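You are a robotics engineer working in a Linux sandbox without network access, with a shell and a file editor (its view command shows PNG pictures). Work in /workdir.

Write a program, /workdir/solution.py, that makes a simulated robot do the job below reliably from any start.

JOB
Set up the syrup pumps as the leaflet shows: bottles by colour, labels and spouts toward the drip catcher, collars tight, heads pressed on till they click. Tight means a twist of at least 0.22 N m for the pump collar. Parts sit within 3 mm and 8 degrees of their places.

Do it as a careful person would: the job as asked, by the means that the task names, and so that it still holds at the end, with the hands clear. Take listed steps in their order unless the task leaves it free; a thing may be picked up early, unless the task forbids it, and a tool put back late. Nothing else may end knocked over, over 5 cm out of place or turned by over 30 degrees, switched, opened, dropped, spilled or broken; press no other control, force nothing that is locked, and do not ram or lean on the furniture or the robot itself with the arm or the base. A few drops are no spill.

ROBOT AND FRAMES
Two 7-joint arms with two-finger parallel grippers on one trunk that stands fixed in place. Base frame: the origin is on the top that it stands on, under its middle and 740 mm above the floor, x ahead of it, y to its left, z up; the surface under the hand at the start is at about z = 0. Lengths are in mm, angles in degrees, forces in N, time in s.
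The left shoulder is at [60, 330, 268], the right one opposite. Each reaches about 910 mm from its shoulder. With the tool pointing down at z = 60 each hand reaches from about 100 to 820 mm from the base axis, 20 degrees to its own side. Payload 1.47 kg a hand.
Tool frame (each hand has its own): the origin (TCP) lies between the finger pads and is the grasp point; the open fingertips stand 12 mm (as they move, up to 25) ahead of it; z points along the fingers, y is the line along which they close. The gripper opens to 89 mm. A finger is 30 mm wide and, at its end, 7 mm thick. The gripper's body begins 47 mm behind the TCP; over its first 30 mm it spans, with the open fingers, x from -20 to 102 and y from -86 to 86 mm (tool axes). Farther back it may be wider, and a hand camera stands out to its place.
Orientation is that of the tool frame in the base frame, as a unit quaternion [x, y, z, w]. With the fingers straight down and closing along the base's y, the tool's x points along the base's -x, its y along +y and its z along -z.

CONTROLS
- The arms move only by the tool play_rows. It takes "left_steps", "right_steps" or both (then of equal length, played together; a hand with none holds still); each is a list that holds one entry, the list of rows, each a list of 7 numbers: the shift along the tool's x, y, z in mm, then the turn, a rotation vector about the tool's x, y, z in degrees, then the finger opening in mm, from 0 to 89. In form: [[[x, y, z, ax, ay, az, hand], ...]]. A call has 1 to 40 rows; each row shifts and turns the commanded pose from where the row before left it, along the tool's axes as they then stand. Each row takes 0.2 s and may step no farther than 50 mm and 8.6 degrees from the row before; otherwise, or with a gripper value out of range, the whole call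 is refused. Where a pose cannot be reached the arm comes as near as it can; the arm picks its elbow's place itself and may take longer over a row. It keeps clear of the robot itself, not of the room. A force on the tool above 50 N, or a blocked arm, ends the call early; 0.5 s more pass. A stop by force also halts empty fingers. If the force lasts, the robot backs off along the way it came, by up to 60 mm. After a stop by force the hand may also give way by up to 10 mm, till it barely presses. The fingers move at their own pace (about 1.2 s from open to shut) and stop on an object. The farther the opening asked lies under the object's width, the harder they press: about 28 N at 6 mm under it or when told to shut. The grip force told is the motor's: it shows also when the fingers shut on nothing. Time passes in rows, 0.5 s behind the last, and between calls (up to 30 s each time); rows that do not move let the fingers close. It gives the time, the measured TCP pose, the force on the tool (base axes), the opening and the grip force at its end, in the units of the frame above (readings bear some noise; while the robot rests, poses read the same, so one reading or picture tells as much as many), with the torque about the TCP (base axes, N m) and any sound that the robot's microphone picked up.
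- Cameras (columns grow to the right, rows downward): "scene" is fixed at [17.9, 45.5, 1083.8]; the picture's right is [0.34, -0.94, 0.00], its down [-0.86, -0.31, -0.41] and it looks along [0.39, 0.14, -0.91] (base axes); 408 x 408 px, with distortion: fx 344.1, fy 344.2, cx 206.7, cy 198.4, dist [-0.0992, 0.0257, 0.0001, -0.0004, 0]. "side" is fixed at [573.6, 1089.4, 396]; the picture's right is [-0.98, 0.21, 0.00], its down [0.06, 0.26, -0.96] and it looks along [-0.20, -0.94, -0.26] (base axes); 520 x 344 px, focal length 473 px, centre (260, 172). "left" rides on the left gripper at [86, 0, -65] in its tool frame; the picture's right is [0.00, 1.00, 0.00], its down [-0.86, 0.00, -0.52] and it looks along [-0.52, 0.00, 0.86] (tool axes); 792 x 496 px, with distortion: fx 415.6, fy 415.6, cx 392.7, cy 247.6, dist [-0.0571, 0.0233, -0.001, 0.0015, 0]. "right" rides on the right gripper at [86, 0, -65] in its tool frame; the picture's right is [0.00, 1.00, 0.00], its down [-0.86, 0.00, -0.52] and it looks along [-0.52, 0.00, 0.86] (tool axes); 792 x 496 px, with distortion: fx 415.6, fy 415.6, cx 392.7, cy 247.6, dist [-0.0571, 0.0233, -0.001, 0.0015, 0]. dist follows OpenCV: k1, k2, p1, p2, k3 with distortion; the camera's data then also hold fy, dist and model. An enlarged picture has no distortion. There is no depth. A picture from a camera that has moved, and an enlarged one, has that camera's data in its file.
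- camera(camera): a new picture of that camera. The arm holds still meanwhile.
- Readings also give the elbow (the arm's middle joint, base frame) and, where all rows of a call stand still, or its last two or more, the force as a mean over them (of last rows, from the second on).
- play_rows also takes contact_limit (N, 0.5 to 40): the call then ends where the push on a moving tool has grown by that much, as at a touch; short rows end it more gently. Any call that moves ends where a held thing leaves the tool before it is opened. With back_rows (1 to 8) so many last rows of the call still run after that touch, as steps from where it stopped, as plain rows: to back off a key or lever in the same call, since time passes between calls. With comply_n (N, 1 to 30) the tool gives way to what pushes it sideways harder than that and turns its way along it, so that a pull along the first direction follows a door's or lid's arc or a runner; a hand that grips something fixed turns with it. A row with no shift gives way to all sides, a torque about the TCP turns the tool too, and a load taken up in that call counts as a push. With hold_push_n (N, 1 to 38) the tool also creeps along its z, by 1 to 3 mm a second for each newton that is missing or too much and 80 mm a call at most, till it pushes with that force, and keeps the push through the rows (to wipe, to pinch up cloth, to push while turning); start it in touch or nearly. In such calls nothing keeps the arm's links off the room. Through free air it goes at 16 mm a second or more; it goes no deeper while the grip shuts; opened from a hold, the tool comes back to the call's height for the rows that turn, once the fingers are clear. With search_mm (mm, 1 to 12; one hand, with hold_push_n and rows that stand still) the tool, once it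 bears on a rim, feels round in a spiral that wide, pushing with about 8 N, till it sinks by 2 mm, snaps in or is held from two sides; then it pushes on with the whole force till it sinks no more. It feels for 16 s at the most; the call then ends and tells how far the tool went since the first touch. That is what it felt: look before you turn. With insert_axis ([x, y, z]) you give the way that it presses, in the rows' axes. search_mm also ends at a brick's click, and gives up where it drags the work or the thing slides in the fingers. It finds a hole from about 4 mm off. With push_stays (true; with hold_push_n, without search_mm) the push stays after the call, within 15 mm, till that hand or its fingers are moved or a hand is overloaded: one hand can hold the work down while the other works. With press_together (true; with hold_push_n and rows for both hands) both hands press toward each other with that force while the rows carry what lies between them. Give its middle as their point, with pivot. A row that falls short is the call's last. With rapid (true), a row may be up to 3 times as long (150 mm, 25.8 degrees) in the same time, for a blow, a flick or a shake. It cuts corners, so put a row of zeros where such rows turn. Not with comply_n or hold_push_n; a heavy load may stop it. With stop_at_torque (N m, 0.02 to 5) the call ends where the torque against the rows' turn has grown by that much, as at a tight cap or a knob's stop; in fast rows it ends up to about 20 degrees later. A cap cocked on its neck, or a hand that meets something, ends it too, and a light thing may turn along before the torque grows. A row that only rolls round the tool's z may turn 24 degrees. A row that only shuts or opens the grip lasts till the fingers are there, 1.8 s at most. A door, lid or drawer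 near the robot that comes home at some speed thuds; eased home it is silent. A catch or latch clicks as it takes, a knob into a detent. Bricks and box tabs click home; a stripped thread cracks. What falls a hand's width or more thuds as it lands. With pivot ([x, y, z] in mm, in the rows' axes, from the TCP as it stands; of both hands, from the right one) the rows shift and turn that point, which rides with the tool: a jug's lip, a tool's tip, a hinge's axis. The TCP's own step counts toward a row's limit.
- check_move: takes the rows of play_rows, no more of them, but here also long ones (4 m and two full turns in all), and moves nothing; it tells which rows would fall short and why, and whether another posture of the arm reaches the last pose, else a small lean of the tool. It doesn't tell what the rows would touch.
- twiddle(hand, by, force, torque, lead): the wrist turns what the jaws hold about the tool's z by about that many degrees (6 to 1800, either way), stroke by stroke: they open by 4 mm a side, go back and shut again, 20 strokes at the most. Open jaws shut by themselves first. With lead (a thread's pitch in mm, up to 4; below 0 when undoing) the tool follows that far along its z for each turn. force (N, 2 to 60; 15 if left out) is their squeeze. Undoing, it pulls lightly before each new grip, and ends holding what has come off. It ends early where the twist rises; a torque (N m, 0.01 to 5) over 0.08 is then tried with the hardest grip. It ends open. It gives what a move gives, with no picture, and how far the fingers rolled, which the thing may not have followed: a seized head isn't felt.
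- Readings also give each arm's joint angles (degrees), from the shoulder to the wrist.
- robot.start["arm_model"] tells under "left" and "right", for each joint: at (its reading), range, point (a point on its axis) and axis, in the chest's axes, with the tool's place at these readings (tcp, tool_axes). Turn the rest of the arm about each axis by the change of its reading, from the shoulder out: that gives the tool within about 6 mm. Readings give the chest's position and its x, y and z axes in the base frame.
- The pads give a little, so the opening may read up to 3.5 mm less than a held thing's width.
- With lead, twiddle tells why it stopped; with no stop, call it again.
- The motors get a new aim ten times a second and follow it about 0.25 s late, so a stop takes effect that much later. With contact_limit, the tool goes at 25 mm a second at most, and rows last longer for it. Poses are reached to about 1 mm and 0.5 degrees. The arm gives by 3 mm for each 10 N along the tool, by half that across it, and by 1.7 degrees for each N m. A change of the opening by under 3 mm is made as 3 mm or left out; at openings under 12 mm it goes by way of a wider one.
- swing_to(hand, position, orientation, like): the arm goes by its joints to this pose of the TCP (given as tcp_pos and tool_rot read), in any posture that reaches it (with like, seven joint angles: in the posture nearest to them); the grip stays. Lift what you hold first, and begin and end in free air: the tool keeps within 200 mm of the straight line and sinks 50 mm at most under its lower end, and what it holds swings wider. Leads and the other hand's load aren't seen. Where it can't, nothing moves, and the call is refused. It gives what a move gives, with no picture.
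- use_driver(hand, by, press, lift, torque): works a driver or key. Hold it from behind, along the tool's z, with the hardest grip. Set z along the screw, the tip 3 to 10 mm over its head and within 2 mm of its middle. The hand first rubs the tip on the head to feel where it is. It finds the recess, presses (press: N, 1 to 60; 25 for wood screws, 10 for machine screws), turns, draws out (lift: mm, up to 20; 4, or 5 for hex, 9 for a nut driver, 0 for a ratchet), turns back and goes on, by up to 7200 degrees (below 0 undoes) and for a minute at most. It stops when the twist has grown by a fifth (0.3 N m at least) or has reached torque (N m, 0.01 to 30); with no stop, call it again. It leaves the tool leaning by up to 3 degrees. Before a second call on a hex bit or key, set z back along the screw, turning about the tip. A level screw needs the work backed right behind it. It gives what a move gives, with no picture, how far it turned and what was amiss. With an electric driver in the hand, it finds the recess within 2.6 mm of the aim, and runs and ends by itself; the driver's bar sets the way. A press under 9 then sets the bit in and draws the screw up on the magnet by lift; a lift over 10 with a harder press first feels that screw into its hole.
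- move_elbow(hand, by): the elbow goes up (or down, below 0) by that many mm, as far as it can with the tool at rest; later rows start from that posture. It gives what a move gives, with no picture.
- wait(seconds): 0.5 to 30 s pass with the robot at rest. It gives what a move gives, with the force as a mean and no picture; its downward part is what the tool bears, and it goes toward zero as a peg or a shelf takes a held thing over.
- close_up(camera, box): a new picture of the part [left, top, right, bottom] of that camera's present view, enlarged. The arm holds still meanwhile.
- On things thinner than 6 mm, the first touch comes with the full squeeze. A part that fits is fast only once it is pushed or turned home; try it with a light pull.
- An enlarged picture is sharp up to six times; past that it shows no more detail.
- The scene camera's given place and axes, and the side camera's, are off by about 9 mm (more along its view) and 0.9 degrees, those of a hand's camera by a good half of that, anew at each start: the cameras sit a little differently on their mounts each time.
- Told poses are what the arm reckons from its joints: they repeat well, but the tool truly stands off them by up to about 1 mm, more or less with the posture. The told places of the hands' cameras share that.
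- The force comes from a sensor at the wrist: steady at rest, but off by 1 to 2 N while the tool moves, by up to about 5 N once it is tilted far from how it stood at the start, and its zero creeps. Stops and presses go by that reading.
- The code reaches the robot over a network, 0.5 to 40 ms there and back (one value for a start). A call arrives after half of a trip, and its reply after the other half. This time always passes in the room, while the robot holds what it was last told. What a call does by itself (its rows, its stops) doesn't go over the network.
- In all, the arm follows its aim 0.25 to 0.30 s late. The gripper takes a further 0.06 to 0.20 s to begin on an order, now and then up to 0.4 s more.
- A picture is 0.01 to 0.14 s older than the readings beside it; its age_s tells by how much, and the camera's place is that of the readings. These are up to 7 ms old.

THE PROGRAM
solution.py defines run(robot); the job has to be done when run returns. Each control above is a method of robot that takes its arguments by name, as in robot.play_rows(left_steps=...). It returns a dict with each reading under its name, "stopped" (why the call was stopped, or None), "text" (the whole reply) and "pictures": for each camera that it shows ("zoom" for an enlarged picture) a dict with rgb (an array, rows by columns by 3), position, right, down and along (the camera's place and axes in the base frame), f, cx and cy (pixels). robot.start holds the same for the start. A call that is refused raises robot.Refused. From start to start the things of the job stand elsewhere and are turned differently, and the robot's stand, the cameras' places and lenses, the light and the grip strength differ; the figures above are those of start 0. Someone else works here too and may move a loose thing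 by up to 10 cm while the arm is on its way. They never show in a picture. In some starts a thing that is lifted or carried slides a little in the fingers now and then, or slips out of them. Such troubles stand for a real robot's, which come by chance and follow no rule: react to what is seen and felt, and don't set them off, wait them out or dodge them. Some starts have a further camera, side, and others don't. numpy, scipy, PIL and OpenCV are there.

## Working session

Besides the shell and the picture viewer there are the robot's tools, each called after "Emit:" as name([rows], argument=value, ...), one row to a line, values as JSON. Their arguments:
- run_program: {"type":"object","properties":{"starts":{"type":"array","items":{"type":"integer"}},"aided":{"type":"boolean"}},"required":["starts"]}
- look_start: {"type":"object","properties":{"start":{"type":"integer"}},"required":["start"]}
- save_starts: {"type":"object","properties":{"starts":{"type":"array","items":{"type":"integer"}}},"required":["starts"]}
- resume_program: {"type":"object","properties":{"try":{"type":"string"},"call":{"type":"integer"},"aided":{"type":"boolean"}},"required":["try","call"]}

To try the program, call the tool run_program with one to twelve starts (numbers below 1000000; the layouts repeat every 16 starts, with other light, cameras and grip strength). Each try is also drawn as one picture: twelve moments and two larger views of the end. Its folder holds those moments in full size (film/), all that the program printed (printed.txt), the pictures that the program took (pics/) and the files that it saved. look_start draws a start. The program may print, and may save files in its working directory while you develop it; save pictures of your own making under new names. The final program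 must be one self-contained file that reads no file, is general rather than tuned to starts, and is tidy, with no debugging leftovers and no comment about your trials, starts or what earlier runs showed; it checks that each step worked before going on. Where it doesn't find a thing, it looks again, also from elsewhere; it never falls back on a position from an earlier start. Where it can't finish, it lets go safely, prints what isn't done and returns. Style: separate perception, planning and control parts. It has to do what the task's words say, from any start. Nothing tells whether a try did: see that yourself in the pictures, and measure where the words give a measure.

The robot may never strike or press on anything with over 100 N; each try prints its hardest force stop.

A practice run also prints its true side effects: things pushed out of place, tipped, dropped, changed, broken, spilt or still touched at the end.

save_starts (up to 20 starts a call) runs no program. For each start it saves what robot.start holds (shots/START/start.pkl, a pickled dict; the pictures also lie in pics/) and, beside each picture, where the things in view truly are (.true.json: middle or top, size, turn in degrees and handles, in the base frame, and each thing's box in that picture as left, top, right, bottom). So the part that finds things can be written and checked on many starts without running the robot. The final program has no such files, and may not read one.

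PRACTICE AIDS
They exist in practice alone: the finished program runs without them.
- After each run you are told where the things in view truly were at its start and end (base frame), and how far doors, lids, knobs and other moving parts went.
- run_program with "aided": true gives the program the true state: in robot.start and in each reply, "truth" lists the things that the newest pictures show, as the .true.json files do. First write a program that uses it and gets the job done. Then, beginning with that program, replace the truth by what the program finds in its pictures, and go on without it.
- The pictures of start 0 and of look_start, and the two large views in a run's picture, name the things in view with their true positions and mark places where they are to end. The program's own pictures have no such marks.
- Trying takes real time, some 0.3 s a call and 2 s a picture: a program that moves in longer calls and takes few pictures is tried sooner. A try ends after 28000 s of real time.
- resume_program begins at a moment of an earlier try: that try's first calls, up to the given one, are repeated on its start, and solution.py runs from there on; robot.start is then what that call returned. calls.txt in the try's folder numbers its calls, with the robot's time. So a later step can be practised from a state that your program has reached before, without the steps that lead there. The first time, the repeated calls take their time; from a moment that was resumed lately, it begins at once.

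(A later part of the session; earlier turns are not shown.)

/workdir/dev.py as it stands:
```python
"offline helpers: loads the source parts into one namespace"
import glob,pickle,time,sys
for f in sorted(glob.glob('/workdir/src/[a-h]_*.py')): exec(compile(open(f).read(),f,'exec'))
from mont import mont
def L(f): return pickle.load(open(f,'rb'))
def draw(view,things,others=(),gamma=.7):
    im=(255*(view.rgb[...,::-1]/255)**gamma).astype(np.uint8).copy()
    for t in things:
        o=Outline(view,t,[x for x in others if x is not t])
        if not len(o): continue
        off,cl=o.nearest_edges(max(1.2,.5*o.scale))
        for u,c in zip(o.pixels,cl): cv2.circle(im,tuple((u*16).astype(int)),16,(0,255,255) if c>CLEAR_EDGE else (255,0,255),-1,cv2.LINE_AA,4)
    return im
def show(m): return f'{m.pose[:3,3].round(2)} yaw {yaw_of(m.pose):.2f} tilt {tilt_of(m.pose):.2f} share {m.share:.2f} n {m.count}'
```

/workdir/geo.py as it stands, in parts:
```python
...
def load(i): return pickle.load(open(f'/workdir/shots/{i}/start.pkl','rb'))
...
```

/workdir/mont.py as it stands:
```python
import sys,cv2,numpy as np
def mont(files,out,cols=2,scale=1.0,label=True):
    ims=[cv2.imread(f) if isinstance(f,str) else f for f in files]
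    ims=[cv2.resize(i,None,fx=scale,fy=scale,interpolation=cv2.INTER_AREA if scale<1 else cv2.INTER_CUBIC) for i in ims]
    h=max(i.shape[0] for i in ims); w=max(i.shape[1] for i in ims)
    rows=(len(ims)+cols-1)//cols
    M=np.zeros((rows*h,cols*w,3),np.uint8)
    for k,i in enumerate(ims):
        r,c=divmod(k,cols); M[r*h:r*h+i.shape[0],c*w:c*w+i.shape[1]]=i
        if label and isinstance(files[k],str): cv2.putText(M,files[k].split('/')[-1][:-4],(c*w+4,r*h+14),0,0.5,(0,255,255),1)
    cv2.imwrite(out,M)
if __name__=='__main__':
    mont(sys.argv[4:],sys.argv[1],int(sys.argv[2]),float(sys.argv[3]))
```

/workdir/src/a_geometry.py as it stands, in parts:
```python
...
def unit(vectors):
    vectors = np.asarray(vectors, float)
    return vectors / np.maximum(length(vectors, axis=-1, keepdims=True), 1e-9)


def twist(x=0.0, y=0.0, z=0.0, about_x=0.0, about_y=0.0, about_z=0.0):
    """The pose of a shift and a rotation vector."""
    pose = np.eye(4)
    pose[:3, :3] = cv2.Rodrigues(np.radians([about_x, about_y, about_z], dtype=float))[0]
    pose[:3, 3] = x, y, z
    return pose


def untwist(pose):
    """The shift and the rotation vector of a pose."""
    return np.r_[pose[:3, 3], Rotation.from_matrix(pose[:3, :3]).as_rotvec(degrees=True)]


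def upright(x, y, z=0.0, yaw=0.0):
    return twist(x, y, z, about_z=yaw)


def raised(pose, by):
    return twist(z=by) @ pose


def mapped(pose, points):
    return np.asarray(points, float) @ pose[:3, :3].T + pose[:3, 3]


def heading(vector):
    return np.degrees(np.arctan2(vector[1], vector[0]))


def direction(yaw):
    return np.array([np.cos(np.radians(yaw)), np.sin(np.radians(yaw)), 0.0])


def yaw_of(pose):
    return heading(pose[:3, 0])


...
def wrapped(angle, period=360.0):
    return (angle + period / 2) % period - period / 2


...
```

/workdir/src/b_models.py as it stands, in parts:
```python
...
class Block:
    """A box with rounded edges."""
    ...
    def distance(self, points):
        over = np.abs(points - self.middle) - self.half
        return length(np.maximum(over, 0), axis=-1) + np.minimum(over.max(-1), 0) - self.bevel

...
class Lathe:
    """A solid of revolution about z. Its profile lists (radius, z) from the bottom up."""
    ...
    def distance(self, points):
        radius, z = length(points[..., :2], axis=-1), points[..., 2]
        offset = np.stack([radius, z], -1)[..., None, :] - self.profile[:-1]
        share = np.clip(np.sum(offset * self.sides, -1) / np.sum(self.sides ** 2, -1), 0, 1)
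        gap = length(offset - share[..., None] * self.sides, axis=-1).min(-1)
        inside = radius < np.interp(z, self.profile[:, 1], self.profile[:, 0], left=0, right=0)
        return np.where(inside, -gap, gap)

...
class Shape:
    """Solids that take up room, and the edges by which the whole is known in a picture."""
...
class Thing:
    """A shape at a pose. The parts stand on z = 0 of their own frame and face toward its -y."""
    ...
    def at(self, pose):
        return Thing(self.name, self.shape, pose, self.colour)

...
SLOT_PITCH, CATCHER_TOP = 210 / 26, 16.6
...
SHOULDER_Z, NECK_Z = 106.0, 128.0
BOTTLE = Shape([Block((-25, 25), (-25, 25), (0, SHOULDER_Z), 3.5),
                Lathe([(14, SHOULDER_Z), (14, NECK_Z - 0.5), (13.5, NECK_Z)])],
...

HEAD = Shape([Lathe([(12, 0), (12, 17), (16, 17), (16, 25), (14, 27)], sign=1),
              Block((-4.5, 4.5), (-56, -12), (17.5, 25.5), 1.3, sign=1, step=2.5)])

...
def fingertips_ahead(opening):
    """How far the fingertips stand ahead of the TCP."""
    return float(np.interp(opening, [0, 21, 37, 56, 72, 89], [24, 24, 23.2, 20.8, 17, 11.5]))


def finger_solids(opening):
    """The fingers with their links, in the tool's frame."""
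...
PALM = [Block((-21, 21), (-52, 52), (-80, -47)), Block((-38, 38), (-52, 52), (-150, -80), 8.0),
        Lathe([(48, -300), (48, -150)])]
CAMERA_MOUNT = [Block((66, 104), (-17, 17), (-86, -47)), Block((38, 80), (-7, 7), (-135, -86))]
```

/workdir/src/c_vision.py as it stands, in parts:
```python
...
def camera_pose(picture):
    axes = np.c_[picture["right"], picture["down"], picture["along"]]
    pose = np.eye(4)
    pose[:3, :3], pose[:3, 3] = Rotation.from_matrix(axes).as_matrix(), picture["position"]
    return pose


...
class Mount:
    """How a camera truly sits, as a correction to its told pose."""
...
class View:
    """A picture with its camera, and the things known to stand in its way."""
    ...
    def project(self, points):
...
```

View /workdir/v/m.png

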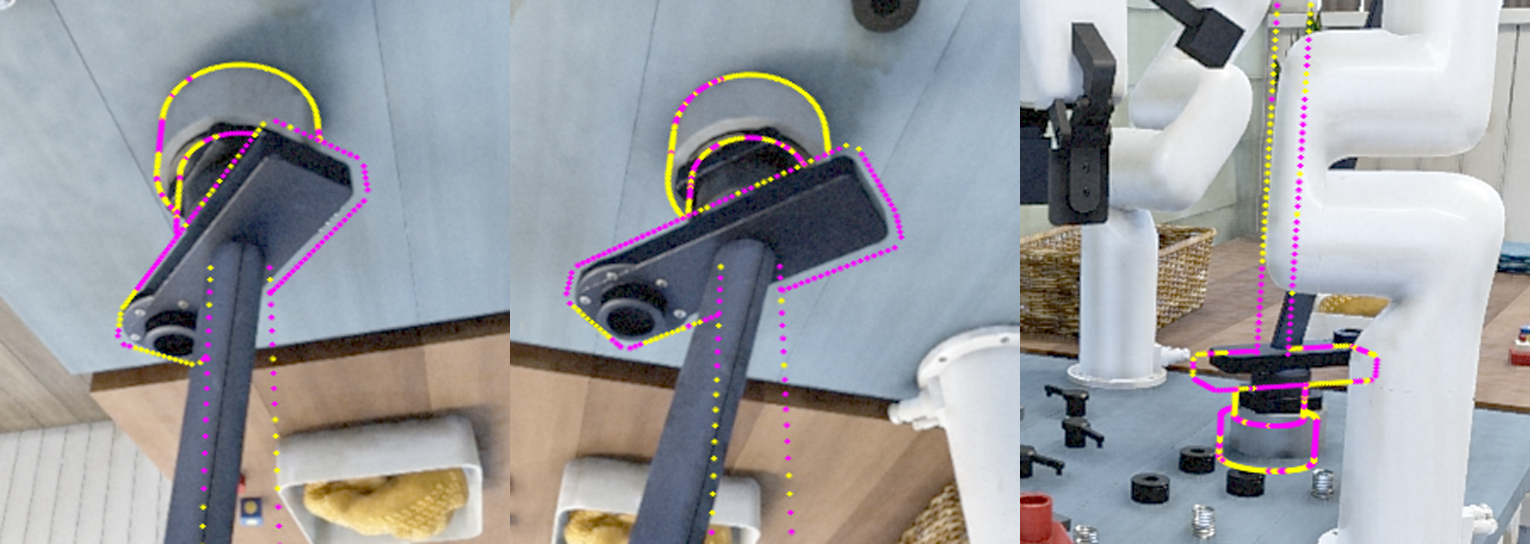

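```bash
cd /workdir; python3 - <<'E'
s=open('src/b_models.py').read()
s=s.replace("(12, 17), (16, 17), (16, 25), (14, 27)]","(12, 19.5), (16, 19.5), (16, 25), (14, 27)]").replace("(17.5, 25.5), 1.3","(17.2, 24.4), 1.0")
s=s.replace("(0, SHOULDER_Z), 3.5)","(0, SHOULDER_Z), 4.5)")
s+='''
POST = Shape([Lathe([(50, 0), (50, 45)]), Lathe([(38, 45), (38, 90)]), Block((-108, 75), (-27, 27), (88, 112), 3.0)])
MAST = Shape([Block((-17, 17), (-17, 17), (0, 700), 8.0)])
ARM_FOOT = Shape([Lathe([(65, 0), (65, 12)]), Lathe([(48, 12), (48, 150), (70, 170), (70, 330)])])

'''
open('src/b_models.py','w').write(s)
E
cat > src/e_plan.py <<'E'

# =============================================================================
# Planning: grasps, places to look from, and routes between them
# =============================================================================

SHOULDERS = {"left": np.array([60.0, 330.0, 268.0]), "right": np.array([60.0, -330.0, 268.0])}
FINGERS_DOWN = twist(about_y=180)
WRIST_BEHIND, WRIST_ASIDE, ARM_LONGEST, ARM_SHORTEST = 247.0, 76.0, 640.0, 185.0
ROW_SHIFT, ROW_TURN = 42.0, 8.2
ROBOT = [Thing("post", POST, np.eye(4)), Thing("mast", MAST, twist(-5, 0, 105, about_y=-13)),
         *(Thing("arm", ARM_FOOT, upright(*shoulder[:2])) for shoulder in SHOULDERS.values())]


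def tool_pose(point, azimuth, lean=0.0):
    """The tool with its camera looking toward the azimuth and its fingers leaning that way."""
    return upright(*point, azimuth) @ twist(about_y=-lean) @ FINGERS_DOWN


def azimuth_and_lean(tool):
    """The tool's turn about the upright, and the rotation vector that then tips it."""
    axis = np.cross(-UP, tool[:3, 2])
    lean = unit(axis) * np.degrees(np.arctan2(length(axis), -tool[2, 2]))
    return yaw_of(twist(0, 0, 0, *-lean) @ tool @ FINGERS_DOWN), lean


def wrist_of(side, tool):
    return tool[:3, 3] - WRIST_BEHIND * tool[:3, 2] - SHOULDERS[side]


def stretch(side, tool):
    """The distance from the shoulder to the wrist joint."""
    wrist = wrist_of(side, tool)
    return length(wrist - WRIST_ASIDE * unit(wrist - tool[:3, 2] * (wrist @ tool[:3, 2])))


def roll_of(side, tool):
    """The last joint's angle, counted so that the ends of its range lie near 0 and 360."""
    outward = direction(heading(wrist_of(side, tool))) @ tool[:3, :3]
    return np.degrees(np.arctan2(outward[1], -outward[0])) * -1 % 360


def in_reach(side, tool, spare_roll=22.0):
    return (ARM_SHORTEST < stretch(side, tool) < ARM_LONGEST
            and spare_roll < roll_of(side, tool) < 360 - spare_roll)


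def highest(side, tool, wanted):
    """The wanted height for this pose, or the nearest lower one that the arm reaches."""
    for z in np.arange(wanted, 60.0, -5.0):
        if stretch(side, raised(tool, z - tool[2, 3])) < ARM_LONGEST:
            return z
    return tool[2, 3]


GRIPPERS = {}


def gripper(opening):
    opening = int(round(opening))
    if opening not in GRIPPERS:
        GRIPPERS[opening] = Shape(finger_solids(opening) + PALM + CAMERA_MOUNT)
    return GRIPPERS[opening]


def gap(mover, others, enough):
    """The least distance from a thing to the others, counted up to enough."""
    least, middle = enough, mover.middle
    for other in others:
        if other.distance(middle[None])[0] - mover.shape.radius > least:
            continue
        pair = (mover, other) if other.shape.radius > 110 else (other, mover)
        points = mapped(pair[0].pose, pair[0].shape.points)
        points = points[length(points - pair[1].middle, axis=1) < pair[1].shape.radius + least]
        if len(points):
            least = min(least, pair[1].distance(points).min())
    return least


def clearance(tools, opening, others, load=None, enough=30.0):
    """The least gap of the gripper, and of a load posed in the tool's frame, over these poses."""
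    least = enough
    for tool in tools:
        least = gap(Thing("gripper", gripper(opening), tool), others, least)
        if load is not None:
            carried = load.at(tool @ load.pose)
            least = gap(carried, others, least)
        if least < -5:
            break
    return least


def line(start, goal, shift=ROW_SHIFT, turn=ROW_TURN):
    """Poses, a row apart, straight from the start to the goal."""
    step = untwist(inverse(start) @ goal)
    count = max(1, int(np.ceil(max(length(step[:3]) / shift, length(step[3:]) / turn))))
    return [start @ twist(*step * (index + 1) / count) for index in range(count)]


def sweep(side, start, goal, height, bulge, timing):
    """Poses that rise, go round the shoulder at the height, and sink to the goal.

    The hand turns during the part of the way that timing gives, in the sense that keeps its last joint in range.
    """
    shoulder = SHOULDERS[side][:2]
    ends = [pose[:2, 3] - shoulder for pose in (start, goal)]
    radii, bearing = [length(end) for end in ends], heading(ends[0])
    swing = heading(ends[1]) - bearing
    (azimuth, lean), (last_azimuth, last_lean) = azimuth_and_lean(start), azimuth_and_lean(goal)
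    turn = roll_of(side, goal) - roll_of(side, start) + swing
    turn += wrapped(last_azimuth - azimuth - turn)
    way = abs(np.radians(swing)) * max(radii) + abs(radii[1] - radii[0]) + 2 * abs(bulge)
    turning = np.hypot(turn, length(last_lean - lean)) / (timing[1] - timing[0])
    count = max(1, int(np.ceil(max(way / ROW_SHIFT, turning / (ROW_TURN - 0.4)))))
    level = []
    for share in np.linspace(0, 1, count + 1):
        turned = np.clip((share - timing[0]) / (timing[1] - timing[0]), 0, 1)
        radius = radii[0] + share * (radii[1] - radii[0]) + bulge * np.sin(np.pi * share)
        pose = twist(0, 0, 0, *(lean + turned * (last_lean - lean))) @ tool_pose((0, 0, 0), azimuth + turned * turn)
        pose[:2, 3] = shoulder + radius * direction(bearing + share * swing)[:2]
        wanted = max(height, start[2, 3] + share * (goal[2, 3] - start[2, 3]))
        pose[2, 3] = wanted
        level.append(raised(pose, highest(side, pose, wanted) - wanted))
    corners = [start, *level, goal]
    return [pose for first, second in itertools.pairwise(corners) if not np.allclose(first, second, atol=1e-3)
            for pose in line(first, second)]


def route(side, start, goal, opening, others, load=None):
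    """The plainest way from pose to pose that keeps clear of the others, and how clear it keeps."""
    hanging = fingertips_ahead(opening) if load is None else mapped(load.pose, load.shape.points)[:, 2].max()
    wanted = min(22.0, *(clearance([end], opening, others, load) - 1 for end in (start, goal)))
    lowest = min(start[2, 3], goal[2, 3])
    heights = sorted({max(lowest, hanging + over) for over in (75, 165, 225, 300)})
    best = (None, -np.inf)
    for bulge, timing, height in itertools.product((0, -70, 70, 140, -140), ((0, 1), (0.5, 1), (0, 0.5)), heights):
        poses = sweep(side, start, goal, height, bulge, timing) or [goal]
        if all(in_reach(side, pose, 8.0) for pose in poses[:-1]):
            kept = clearance(poses, opening, others, load, wanted)
            if kept > best[1]:
                best = (poses, kept)
            if kept >= wanted:
                break
    return best


@dataclass(frozen=True)
class Hold:
    """How a kind of part is taken."""
    width: float            # between the pads
    tips_z: float           # height on the part down to which the fingertips reach
    spare: float            # the opening exceeds the width by this on the way in
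    squeeze: float          # and lies under it by this to hold
    turns: tuple            # azimuths against the part's yaw
    leans: tuple
    lift: float             # how far the part is drawn out
    round: bool = False


ANY_TURN = tuple(range(0, 360, 15))
HOLDS = {
    "catcher": Hold(50, CATCHER_TOP - 6.0, 16, 9, (0, 180), (0,), 60),
    "bottle": Hold(50, 74, 20, 9, (0, 90, 180, 270), (0, -12, 12, -24, 24), 45),
    "body": Hold(10, 131, 22, 10, ANY_TURN, (0, -12, 12, -24, 24), 122, round=True),
    "collar": Hold(36.5, 7, 16, 9, ANY_TURN, (0, -12, 12, -24, 24), 60, round=True),
    "spring": Hold(20.5, 8, 16, 4, ANY_TURN, (0, -12, 12, -24, 24, -34, 34), 60, round=True),
    "head": Hold(32, 11, 16, 9, (90, 270, 60, 120, 240, 300), (0, -12, 12, -24, 24), 60),
}


def grasp_pose(thing, turn, lean):
    """The tool's pose to hold the thing, which stands upright."""
    hold, slant = HOLDS[thing.name], np.radians(abs(lean))
    lower_corner = 6 * np.cos(slant) + 15 * np.sin(slant)
    pinch = hold.tips_z + max(6.0, lower_corner - 3)
    return thing.pose @ tool_pose((0, 0, pinch), turn, lean) @ twist(z=6 - fingertips_ahead(hold.width))


def drawn_out(name, tool, by):
    """The tool moved back from a grasp: upward with tall parts, else along its own axis."""
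    return raised(tool, by) if name in ("bottle", "body") else tool @ twist(z=-by)


@dataclass
class Plan:
    """A way to move a part: the hand, the grasp, and the part's turn at its place."""
    side: str
    turn: float
    lean: float
    place: np.ndarray
    cost: float


def tightness(gap_left):
    return 60 * np.exp(-gap_left / 5)


def pick_cost(side, thing, turn, lean, others):
    hold, tool = HOLDS[thing.name], grasp_pose(thing, turn, lean)
    way = [drawn_out(thing.name, tool, by) for by in (0, 25, 50, max(hold.lift, 70))]
    if not all(in_reach(side, pose) for pose in (way[0], way[-1])):
        return None
    kept = clearance(way, hold.width + hold.spare, others, enough=25.0)
    if kept < 1 or gap(Thing("palm", gripper(hold.width + hold.spare), tool), [thing], 5.0) < 0:
        return None
    return tightness(kept) + 0.5 * abs(lean) + 0.15 * max(stretch(side, way[-1]) - 590, 0)


def place_cost(side, thing, turn, lean, others, rise):
    """What it costs to hold the thing so at its place, the thing's pose; None if that can't be done."""
    tool = grasp_pose(thing, turn, lean)
    way = [raised(tool, by) for by in (0, 30, rise)]
    if not all(in_reach(side, pose, 30.0) for pose in (way[0], way[-1])):
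        return None
    kept = clearance(way, HOLDS[thing.name].width + 8, others, enough=20.0)
    if kept < 1:
        return None
    return tightness(kept) + 0.15 * max(stretch(side, way[-1]) - 570, 0) + 0.1 * max(260 - stretch(side, tool), 0)


def plans(thing, places, rise, others, near_place, side_costs):
    """The ways to take the thing to one of these poses, best first."""
    hold, found = HOLDS[thing.name], []
    for side, lean in itertools.product(side_costs, hold.leans):
        if abs(lean) > 0 and any(plan.cost < 0.5 * abs(lean) for plan in found):
            continue
        picks = {turn: cost for turn in hold.turns if (cost := pick_cost(side, thing, turn, lean, others)) is not None}
        ends = {}
        for turn, place in itertools.product(picks, places):
            key = round(wrapped(yaw_of(place) + turn))
            if key not in ends:
                ends[key] = place_cost(side, thing.at(place), turn, lean, near_place, rise)
            if ends[key] is not None:
                rolls = [roll_of(side, grasp_pose(thing.at(pose), turn, lean)) for pose in (thing.pose, place)]
                cost = side_costs[side] + picks[turn] + ends[key] + 0.02 * abs(rolls[1] - rolls[0])
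                found.append(Plan(side, turn, lean, place, cost + 0.01 * abs(rolls[0] - 180)))
    return sorted(found, key=lambda plan: plan.cost)

E
cat > src/f_control.py <<'E'

# =============================================================================
# Control: one hand with its camera
# =============================================================================

class Setback(Exception):
    """A step did not come off."""


class Hand:
    """Moves one arm. Rows add to the commanded pose, so that pose is kept here as the aim."""

    def __init__(self, robot, side):
        self.robot, self.side, self.mount = robot, side, Mount()
        self.reply = robot.start
        self.aim, self.asked = self.pose, float(np.clip(self.opening, 0, 89))
        picture = robot.start["pictures"][side]
        self.camera, self.lens = inverse(self.pose) @ camera_pose(picture), picture

    def _reading(self, name):
        return np.array(self.reply[f"{self.side}_{name}"], float)

    @property
    def pose(self):
        pose = np.eye(4)
        pose[:3, :3], pose[:3, 3] = Rotation.from_quat(self._reading("tool_rot")).as_matrix(), self._reading("tcp_pos")
        return pose

    @property
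    def opening(self):
        return float(self._reading("opening"))

    @property
    def force(self):
        return self._reading("ft_force")

    @property
    def torque(self):
        return self._reading("ft_torque")

    def _rows(self, poses, start):
        return [[*map(float, untwist(inverse(first) @ second)), self.asked]
                for first, second in itertools.pairwise([start, *poses])]

    def _play(self, rows, **options):
        self.reply = self.robot.play_rows(**{f"{self.side}_steps": [rows]}, **options)
        LOG(self, rows, options)
        return self.reply["stopped"]

    @property
    def fell_short(self):
        return any("out of reach" in key for key in self.reply)

    def can_follow(self, poses):
        """Asks the robot whether the arm gets through these poses."""
        rows = self._rows(poses[(len(poses) - 1) % (stride := -(-len(poses) // 40))::stride], self.aim)
        try:
            return "every row is in reach" in self.robot.check_move(**{f"{self.side}_steps": [rows]})["text"]
        except self.robot.Refused:
            return False

    def follow(self, poses, **options):
        """Goes through the poses, one to a row, and rests. Returns why it was stopped, or None."""
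        poses = list(poses) + ([] if options else [poses[-1]])
        for first in range(0, len(poses), 40):
            part = poses[first:first + 40]
            stopped = self._play(self._rows(part, self.aim), **options)
            if stopped or self.fell_short or "hold_push_n" in options or "comply_n" in options:
                self.aim = self.pose
                return stopped or ("out of reach" if self.fell_short else None)
            self.aim = part[-1]
        if not options and length(self.force) < 8:
            self.aim = self.aim @ twist(*0.3 * untwist(inverse(self.aim) @ self.pose))
        return None

    def move(self, goal, pace=ROW_SHIFT):
        """Goes straight to the goal through free air."""
        if stopped := self.follow(line(self.aim, goal, pace)):
            raise Setback(f"the {self.side} arm was stopped: {stopped}")

    def feel(self, goal, limit, pace=5.0):
        """Goes straight toward the goal till the push has grown by the limit; tells whether it did."""
        return bool(self.follow(line(self.aim, goal, pace), contact_limit=limit))

    def set_fingers(self, opening):
        self.asked = float(np.clip(opening, 0, 89))
        self._play([[0.0] * 6 + [self.asked]])

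    def rest(self, seconds=0.5):
        self.reply = self.robot.wait(seconds=seconds)

    def view_from(self, tool):
        """What the camera would take in with the tool at this pose; the picture itself is not new."""
        view = View(self.lens, self.mount, [Thing("fingers", Shape(finger_solids(self.opening)), tool)])
        view.told = tool @ self.camera
        return view

    def look(self, points=None, margin=12.0):
        """A new picture, enlarged around the points if they are given."""
        size = np.array(self.lens["rgb"].shape[1::-1])
        if points is None:
            picture = self.robot.camera(camera=self.side)["pictures"][self.side]
        else:
            view = self.view_from(self.pose)
            pixels = view.project(points)
            spare = margin * view.focal[0] / length(view.eye - points, axis=1).min()
            low, high = np.clip(pixels.min(0) - spare, 0, size - 40), np.clip(pixels.max(0) + spare, 40, size)
            low, high = np.minimum(low, high - 40), np.maximum(high, low + 40)
            picture = self.robot.close_up(camera=self.side, box=[*map(int, low), *map(int, high)])["pictures"]["zoom"]
        tool = camera_pose(picture) @ inverse(self.camera)
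        view = View(picture, self.mount, self.view_from(tool).in_the_way)
        view.tool = tool
        KEEP(self, picture, view)
        return view

E
cat > src/z_debug.py <<'E'

import pickle, time
_N = [0]
def LOG(hand, rows, options):
    r = hand.reply
    extra = {k: v for k, v in r.items() if not k.startswith(('left_', 'right_', 'chest', 'text', 'pictures', 'truth', 'time_s', 'left joints', 'right joints')) and v is not None}
    print(f"   {r['time_s']:.0f}s {hand.side[0]} {len(rows)}r {options or ''} at {hand.pose[:3,3].tolist()} F{hand.force.tolist()} T{hand.torque.tolist()} op {hand.opening}/{r[hand.side+'_gripper_force']} j7 {r[hand.side+'_joint angles'][6]:.0f}/{roll_of(hand.side,hand.pose):.0f} {extra or ''}")
def KEEP(hand, picture, view):
    _N[0] += 1
    view.number = _N[0]
    p = {k: v for k, v in picture.items() if k != 'rgb'}
    p.update(png=cv2.imencode('.png', picture['rgb'])[1], hand=hand.side, tool=view.tool, mount=hand.mount.error.copy(), opening=hand.opening)
    pickle.dump(p, open(f'v{_N[0]:03d}.pkl', 'wb'))
    print(f'   picture v{_N[0]:03d}')
def TRUE(reply, name):
    return [(t['centre'], t['yaw'], t['tilt']) for t in reply.get('truth', []) if name in t['name']]
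E
cat >> dev.py <<'E'
def V(f,mount=None):
    p=L(f); p['rgb']=cv2.imdecode(p['png'],1)
    v=View(p,mount or Mount(p['mount']),[Thing('fingers',Shape(finger_solids(p['opening'])),p['tool'])]); v.tool=p['tool']; v.hand=p['hand']; return v
def pics(run,nums,cols=2,scale=1.,gamma=.8):
    d=glob.glob(f'/workdir/runs/{run:03d}_*')[0]; ims=[]
    for n in nums:
        im=(255*(V(f'{d}/v{n:03d}.pkl').rgb[...,::-1]/255)**gamma).astype(np.uint8).copy(); cv2.putText(im,str(n),(5,28),0,1,(0,255,255),2); ims.append(im)
    mont(ims,'/workdir/v/m.png',cols,scale)
E
python3 - <<'E'
from dev import *
for az in (-90,-40,90,170): print(az,roll_of('left',tool_pose((443.9,223.6,249),az)), (az+15.5)%360)
print(azimuth_and_lean(tool_pose((0,0,0),40,20)))
E
```

```text
-90 285.4910062932405 285.5
-40 335.4910062932405 335.5
90 105.49100629324049 105.5
170 185.49100629324047 185.5
(np.float64(39.99999999999999), array([ 12.85575219, -15.32088886,   0.        ]))
```

```bash
cd /workdir && ls && wc -l src/*.py && cat src/a_geometry.py src/b_models.py
```

```text
ba.py
dev.py
geo.py
meas.py
mont.py
pics
runs
shots
solution.py
src
start0
truths.py
v
   89 src/a_geometry.py
  246 src/b_models.py
  261 src/c_vision.py
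  237 src/e_plan.py
  115 src/f_control.py
   66 src/x_base.py
   16 src/z_debug.py
 1030 total
"""Sets up the syrup station as its leaflet shows.

The parts of this file: geometry, models of the things, perception, planning,
control, and the job itself. Lengths are in mm, angles in degrees, forces in N.
A pose is a 4 x 4 matrix.
"""
import itertools
from dataclasses import dataclass, field

import cv2
import numpy as np
from scipy import ndimage
from scipy.optimize import least_squares
from scipy.spatial.transform import Rotation
from scipy.stats import qmc


# =============================================================================
# Geometry
# =============================================================================

UP = np.array([0.0, 0.0, 1.0])
inverse = np.linalg.inv
length = np.linalg.norm


def unit(vectors):
    vectors = np.asarray(vectors, float)
    return vectors / np.maximum(length(vectors, axis=-1, keepdims=True), 1e-9)


def twist(x=0.0, y=0.0, z=0.0, about_x=0.0, about_y=0.0, about_z=0.0):
    """The pose of a shift and a rotation vector."""
    pose = np.eye(4)
    pose[:3, :3] = cv2.Rodrigues(np.radians([about_x, about_y, about_z], dtype=float))[0]
    pose[:3, 3] = x, y, z
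    return pose


def untwist(pose):
    """The shift and the rotation vector of a pose."""
    return np.r_[pose[:3, 3], Rotation.from_matrix(pose[:3, :3]).as_rotvec(degrees=True)]


def upright(x, y, z=0.0, yaw=0.0):
    return twist(x, y, z, about_z=yaw)


def raised(pose, by):
    return twist(z=by) @ pose


def mapped(pose, points):
    return np.asarray(points, float) @ pose[:3, :3].T + pose[:3, 3]


def heading(vector):
    return np.degrees(np.arctan2(vector[1], vector[0]))


def direction(yaw):
    return np.array([np.cos(np.radians(yaw)), np.sin(np.radians(yaw)), 0.0])


def yaw_of(pose):
    return heading(pose[:3, 0])


def tilt_of(pose):
    return np.degrees(np.arccos(np.clip(pose[2, 2], -1.0, 1.0)))


def wrapped(angle, period=360.0):
    return (angle + period / 2) % period - period / 2


def apart(first, second):
    """The level distance between two poses."""
    return length(first[:2, 3] - second[:2, 3])


def lattice(*axes):
    """All combinations of the values on the axes, one to a row."""
    return np.stack(np.meshgrid(*axes, indexing="ij"), -1).reshape(-1, len(axes)).astype(float)


def spaced(low, high, step):
    return np.linspace(low, high, int(np.ceil(abs(high - low) / step)) + 1)


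# =============================================================================
# Models of the things
# =============================================================================
# An edge sample is a row of seven numbers: a point, the direction across the
# edge toward its outside, and a sign: 1 if the outside is the brighter side,
# -1 if it is the darker one, 0 if it may be either.

def samples(points, outward, sign):
    points = np.atleast_2d(points)
    return np.c_[points, np.broadcast_to(outward, points.shape), np.full(len(points), sign)]


def between(start, end, step):
    count = max(1, int(length(np.subtract(end, start)) / step))
    return np.asarray(start) + np.outer((np.arange(count) + 0.5) / count, np.subtract(end, start))


def spokes(count):
    angles = np.arange(count) * 2 * np.pi / count
    return np.c_[np.cos(angles), np.sin(angles), np.zeros(count)]


class Line:
    """A straight edge that shows on a surface."""

    def __init__(self, start, end, outward, sign=0, step=6.0):
        self.points, self.sign = between(start, end, step), sign
        self.outward = np.asarray(outward, float)
        self.along = unit(np.subtract(end, start))

    def edges(self, eye):
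        across = unit(np.cross(self.along, eye - self.points))
        return samples(self.points, across * np.sign(across @ self.outward)[:, None], self.sign)


class Ring:
    """A level circle that shows on a surface."""

    def __init__(self, radius, z, sign=0, count=36):
        self.outward, self.sign = spokes(count), sign
        self.points = self.outward * radius + UP * z

    def edges(self, eye):
        across = unit(np.cross(np.cross(UP, self.outward), eye - self.points))
        side = np.sign(np.sum(across * self.outward, axis=1))
        return samples(self.points, across * side[:, None], self.sign)


def frame(xs, ys, z, sign=0, step=6.0):
    """The four lines of a level rectangle: low y, high y, low x, high x."""
    lines = [Line((xs[0] + 2, y, z), (xs[1] - 2, y, z), (0, out, 0), sign, step)
             for y, out in zip(ys, (-1, 1))]
    return lines + [Line((x, ys[0] + 2, z), (x, ys[1] - 2, z), (out, 0, 0), sign, min(step, 5.0))
                    for x, out in zip(xs, (-1, 1))]


class Block:
    """A box with rounded edges."""

    def __init__(self, xs, ys, zs, bevel=0.0, sign=0, step=4.0):
        low, high = np.array([xs, ys, zs], float).T
        self.middle, self.half = (low + high) / 2, (high - low) / 2 - bevel
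        self.bevel, self.sign, self.step = bevel, sign, step

    def distance(self, points):
        over = np.abs(points - self.middle) - self.half
        return length(np.maximum(over, 0), axis=-1) + np.minimum(over.max(-1), 0) - self.bevel

    def surface(self, step):
        axes = [spaced(-half, half, step) for half in self.half + 0.7 * self.bevel]
        points = lattice(*axes)
        return points[(np.abs(points) >= np.abs(points).max(0) - 1e-6).any(1)] + self.middle

    def edges(self, eye):
        """The outline as seen from the eye."""
        found = [np.zeros((0, 7))]
        for axis, first, second in itertools.product(range(3), (-1, 1), (-1, 1)):
            along, one, other = np.roll(np.eye(3), -axis, axis=0) * [[1], [first], [second]]
            middle = self.middle + (one + other) * self.half
            points = between(middle - along * self.half, middle + along * self.half, self.step)
            sight = eye - middle
            if (sight @ one > 0) != (sight @ other > 0):
                across = unit(np.cross(along, sight))
                across *= np.sign(across @ (one + other))
                found.append(samples(points + across * self.bevel, across, self.sign))
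        return np.vstack(found)


class Lathe:
    """A solid of revolution about z. Its profile lists (radius, z) from the bottom up."""

    def __init__(self, profile, sign=0, step=2.0):
        self.profile = np.array([(0, profile[0][1]), *profile, (0, profile[-1][1])], float)
        self.sign, self.step = sign, step
        self.sides = np.diff(self.profile, axis=0)
        self.normals = unit(self.sides[:, ::-1] * [1, -1])

    def distance(self, points):
        radius, z = length(points[..., :2], axis=-1), points[..., 2]
        offset = np.stack([radius, z], -1)[..., None, :] - self.profile[:-1]
        share = np.clip(np.sum(offset * self.sides, -1) / np.sum(self.sides ** 2, -1), 0, 1)
        gap = length(offset - share[..., None] * self.sides, axis=-1).min(-1)
        inside = radius < np.interp(z, self.profile[:, 1], self.profile[:, 0], left=0, right=0)
        return np.where(inside, -gap, gap)

    def surface(self, step):
        corners = self.profile[1:-1]
        rings = [*corners, *(point for pair in itertools.pairwise(corners)
                             if length(pair[1] - pair[0]) > step for point in between(*pair, step))]
        return np.vstack([spokes(max(6, int(7 * radius / step))) * radius + UP * z for radius, z in rings])

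    def edges(self, eye):
        """The outline as seen from the eye: parts of the rims, and lines down the sides."""
        found = [np.zeros((0, 7))]
        for (radius, z), below, above in zip(self.profile[1:-1], self.normals, self.normals[1:]):
            if below[0] * above[1] - below[1] * above[0] <= 0:
                continue
            rim = Ring(radius, z, count=max(16, int(6.3 * radius / self.step)))
            sight = eye - rim.points
            faces = [rim.outward * normal[0] + UP * normal[1] for normal in (below, above)]
            turned = (np.sum(faces[0] * sight, 1) > 0) != (np.sum(faces[1] * sight, 1) > 0)
            across = unit(np.cross(np.cross(UP, rim.outward), sight))
            across *= np.sign(np.sum(across * (faces[0] + faces[1]), 1))[:, None]
            found.append(samples(rim.points, across, self.sign)[turned])
        for start, end, normal in zip(self.profile, self.profile[1:], self.normals):
            if end[1] - start[1] < 1.5 * self.step:
                continue
            cosine = (start[0] - normal[1] / normal[0] * (eye[2] - start[1])) / max(length(eye[:2]), 1e-6)
            if abs(cosine) < 1:
                for side in (-1, 1):
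                    spoke = direction(heading(eye) + side * np.degrees(np.arccos(cosine)))
                    points = between(spoke * start[0] + UP * start[1], spoke * end[0] + UP * end[1], self.step)
                    found.append(samples(points, spoke * normal[0] + UP * normal[1], self.sign))
        return np.vstack(found)


class Shape:
    """Solids that take up room, and the edges by which the whole is known in a picture."""

    def __init__(self, solids, marks=(), outlined=True):
        self.solids = list(solids)
        self.features = list(marks) + (self.solids if outlined else [])
        self.points = np.vstack([solid.surface(12.0) for solid in self.solids])
        self.middle = (self.points.min(0) + self.points.max(0)) / 2
        self.radius = length(self.points - self.middle, axis=1).max()
        self.height = self.points[:, 2].max()

    def distance(self, points):
        return np.min([solid.distance(points) for solid in self.solids], axis=0)

    def edges(self, eye):
        return np.vstack([feature.edges(eye) for feature in self.features])


@dataclass(eq=False)
class Thing:
    """A shape at a pose. The parts stand on z = 0 of their own frame and face toward its -y."""
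    name: str
    shape: Shape
    pose: np.ndarray
    colour: str = ""

    def at(self, pose):
        return Thing(self.name, self.shape, pose, self.colour)

    def distance(self, points):
        return self.shape.distance(mapped(inverse(self.pose), points))

    @property
    def middle(self):
        return mapped(self.pose, self.shape.middle)


POCKETS_X, POCKET_Y, POCKET_HALF = (-85.0, 0.0, 85.0), 32.5, 25.5
TRAY_Y, TRAY_RIM, CADDY_TOP, CADDY_FLOOR = -37.5, 14.0, 34.0, 4.0
LEAFLET_COLOURS = ("red", "green", "orange")

CADDY = Shape(
    [Block((-130, 130), (-72.5, -2.5), (0, TRAY_RIM)), Block((-130, 130), (-2.5, 72.5), (0, CADDY_TOP))],
    [line for x in POCKETS_X for line in frame((x - POCKET_HALF, x + POCKET_HALF),
                                               (POCKET_Y - POCKET_HALF, POCKET_Y + POCKET_HALF), CADDY_TOP, 1, 5.0)]
    + frame((-110.5, 110.5), (TRAY_Y - 25.5, TRAY_Y + 25.5), TRAY_RIM, 1, 9.0)
    + frame((-130, 130), (-2.5, 72.5), CADDY_TOP, 0, 10.0)
    + frame((-130, 130), (-72.5, -2.5), TRAY_RIM, 0, 10.0)[::2]
    + frame((-130, 130), (-72.5, -2.5), TRAY_RIM, 0, 10.0)[3:],
    outlined=False)

SLOT_PITCH, CATCHER_TOP = 210 / 26, 16.6
SLOTS_X = (np.arange(26) - 12.5) * SLOT_PITCH
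CATCHER_PAN = Block((-110, 110), (-25, 25), (0, CATCHER_TOP), 1.0, step=8.0)
CATCHER_GRID = frame((-105, 105), (-20, 20), CATCHER_TOP, 0, 8.0)
CATCHER = Shape(
    [CATCHER_PAN],
    CATCHER_GRID
    + [Line((x + side * 1.6, -13, CATCHER_TOP), (x + side * 1.6, 13, CATCHER_TOP), (side, 0, 0), 1, 12.0)
       for x in SLOTS_X for side in (-1, 1)]
    + [Line((x - 1, side * 15.2, CATCHER_TOP), (x + 1, side * 15.2, CATCHER_TOP), (0, side, 0), 1)
       for x in SLOTS_X for side in (-1, 1)],
    outlined=False)

SHOULDER_Z, NECK_Z = 106.0, 128.0
BOTTLE = Shape([Block((-25, 25), (-25, 25), (0, SHOULDER_Z), 4.5),
                Lathe([(14, SHOULDER_Z), (14, NECK_Z - 0.5), (13.5, NECK_Z)])],
               [Ring(10.2, NECK_Z - 0.3, 1)])

FLANGE_Z, RACK_TOP = 111.0, 128.0
BODY = Shape([Lathe([(3.1, 0), (3.1, 66), (9.4, 76), (9.4, FLANGE_Z), (13.5, FLANGE_Z), (13.5, 113),
                     (7.5, 113), (7.5, 126), (5, 128), (5, 161.5), (3.7, 163)])])

COLLAR = Shape([Lathe([(18.4, 0), (18.4, 19), (17.8, 19.6)], sign=1)], [Ring(8.2, 19.4, 1)])

SPRING = Shape([Lathe([(10.2, 0.5), (10.2, 23)], step=1.5)])

HEAD = Shape([Lathe([(12, 0), (12, 19.5), (16, 19.5), (16, 25), (14, 27)], sign=1),
              Block((-4.5, 4.5), (-56, -12), (17.2, 24.4), 1.0, sign=1, step=2.5)])

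RACK = Shape([Block((-112, 112), (-42, 42), (0, 10)), Block((-112, 112), (-22, 22), (0, RACK_TOP))])


def fingertips_ahead(opening):
    """How far the fingertips stand ahead of the TCP."""
    return float(np.interp(opening, [0, 21, 37, 56, 72, 89], [24, 24, 23.2, 20.8, 17, 11.5]))


def finger_solids(opening):
    """The fingers with their links, in the tool's frame."""
    tip, inner = fingertips_ahead(opening), opening / 2
    link_y, link_z = np.interp(opening, [10, 56, 89], [57, 77, 87]), np.interp(opening, [10, 56, 89], [-42, -55, -67])
    pieces = [((-15, 15), (inner, inner + 7), (tip - 40, tip)),
              ((-11, 11), (inner + 7, inner + 13), (tip - 40, tip - 9)),
              ((-18, 18), (inner + 3, inner + 19), (tip - 52, tip - 36)),
              ((-15, 15), (inner + 10, link_y - 14), (link_z - 10, (link_z + tip - 38) / 2 + 6)),
              ((-15, 15), (link_y - 20, link_y), (link_z - 22, link_z + 10))]
    return [Block(xs, sorted(side * np.array(ys)), zs) for xs, ys, zs in pieces for side in (-1, 1)]


PALM = [Block((-21, 21), (-52, 52), (-80, -47)), Block((-38, 38), (-52, 52), (-150, -80), 8.0),
        Lathe([(48, -300), (48, -150)])]
CAMERA_MOUNT = [Block((66, 104), (-17, 17), (-86, -47)), Block((38, 80), (-7, 7), (-135, -86))]


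POST = Shape([Lathe([(50, 0), (50, 45)]), Lathe([(38, 45), (38, 90)]), Block((-108, 75), (-27, 27), (88, 112), 3.0)])
MAST = Shape([Block((-17, 17), (-17, 17), (0, 700), 8.0)])
ARM_FOOT = Shape([Lathe([(65, 0), (65, 12)]), Lathe([(48, 12), (48, 150), (70, 170), (70, 330)])])
```

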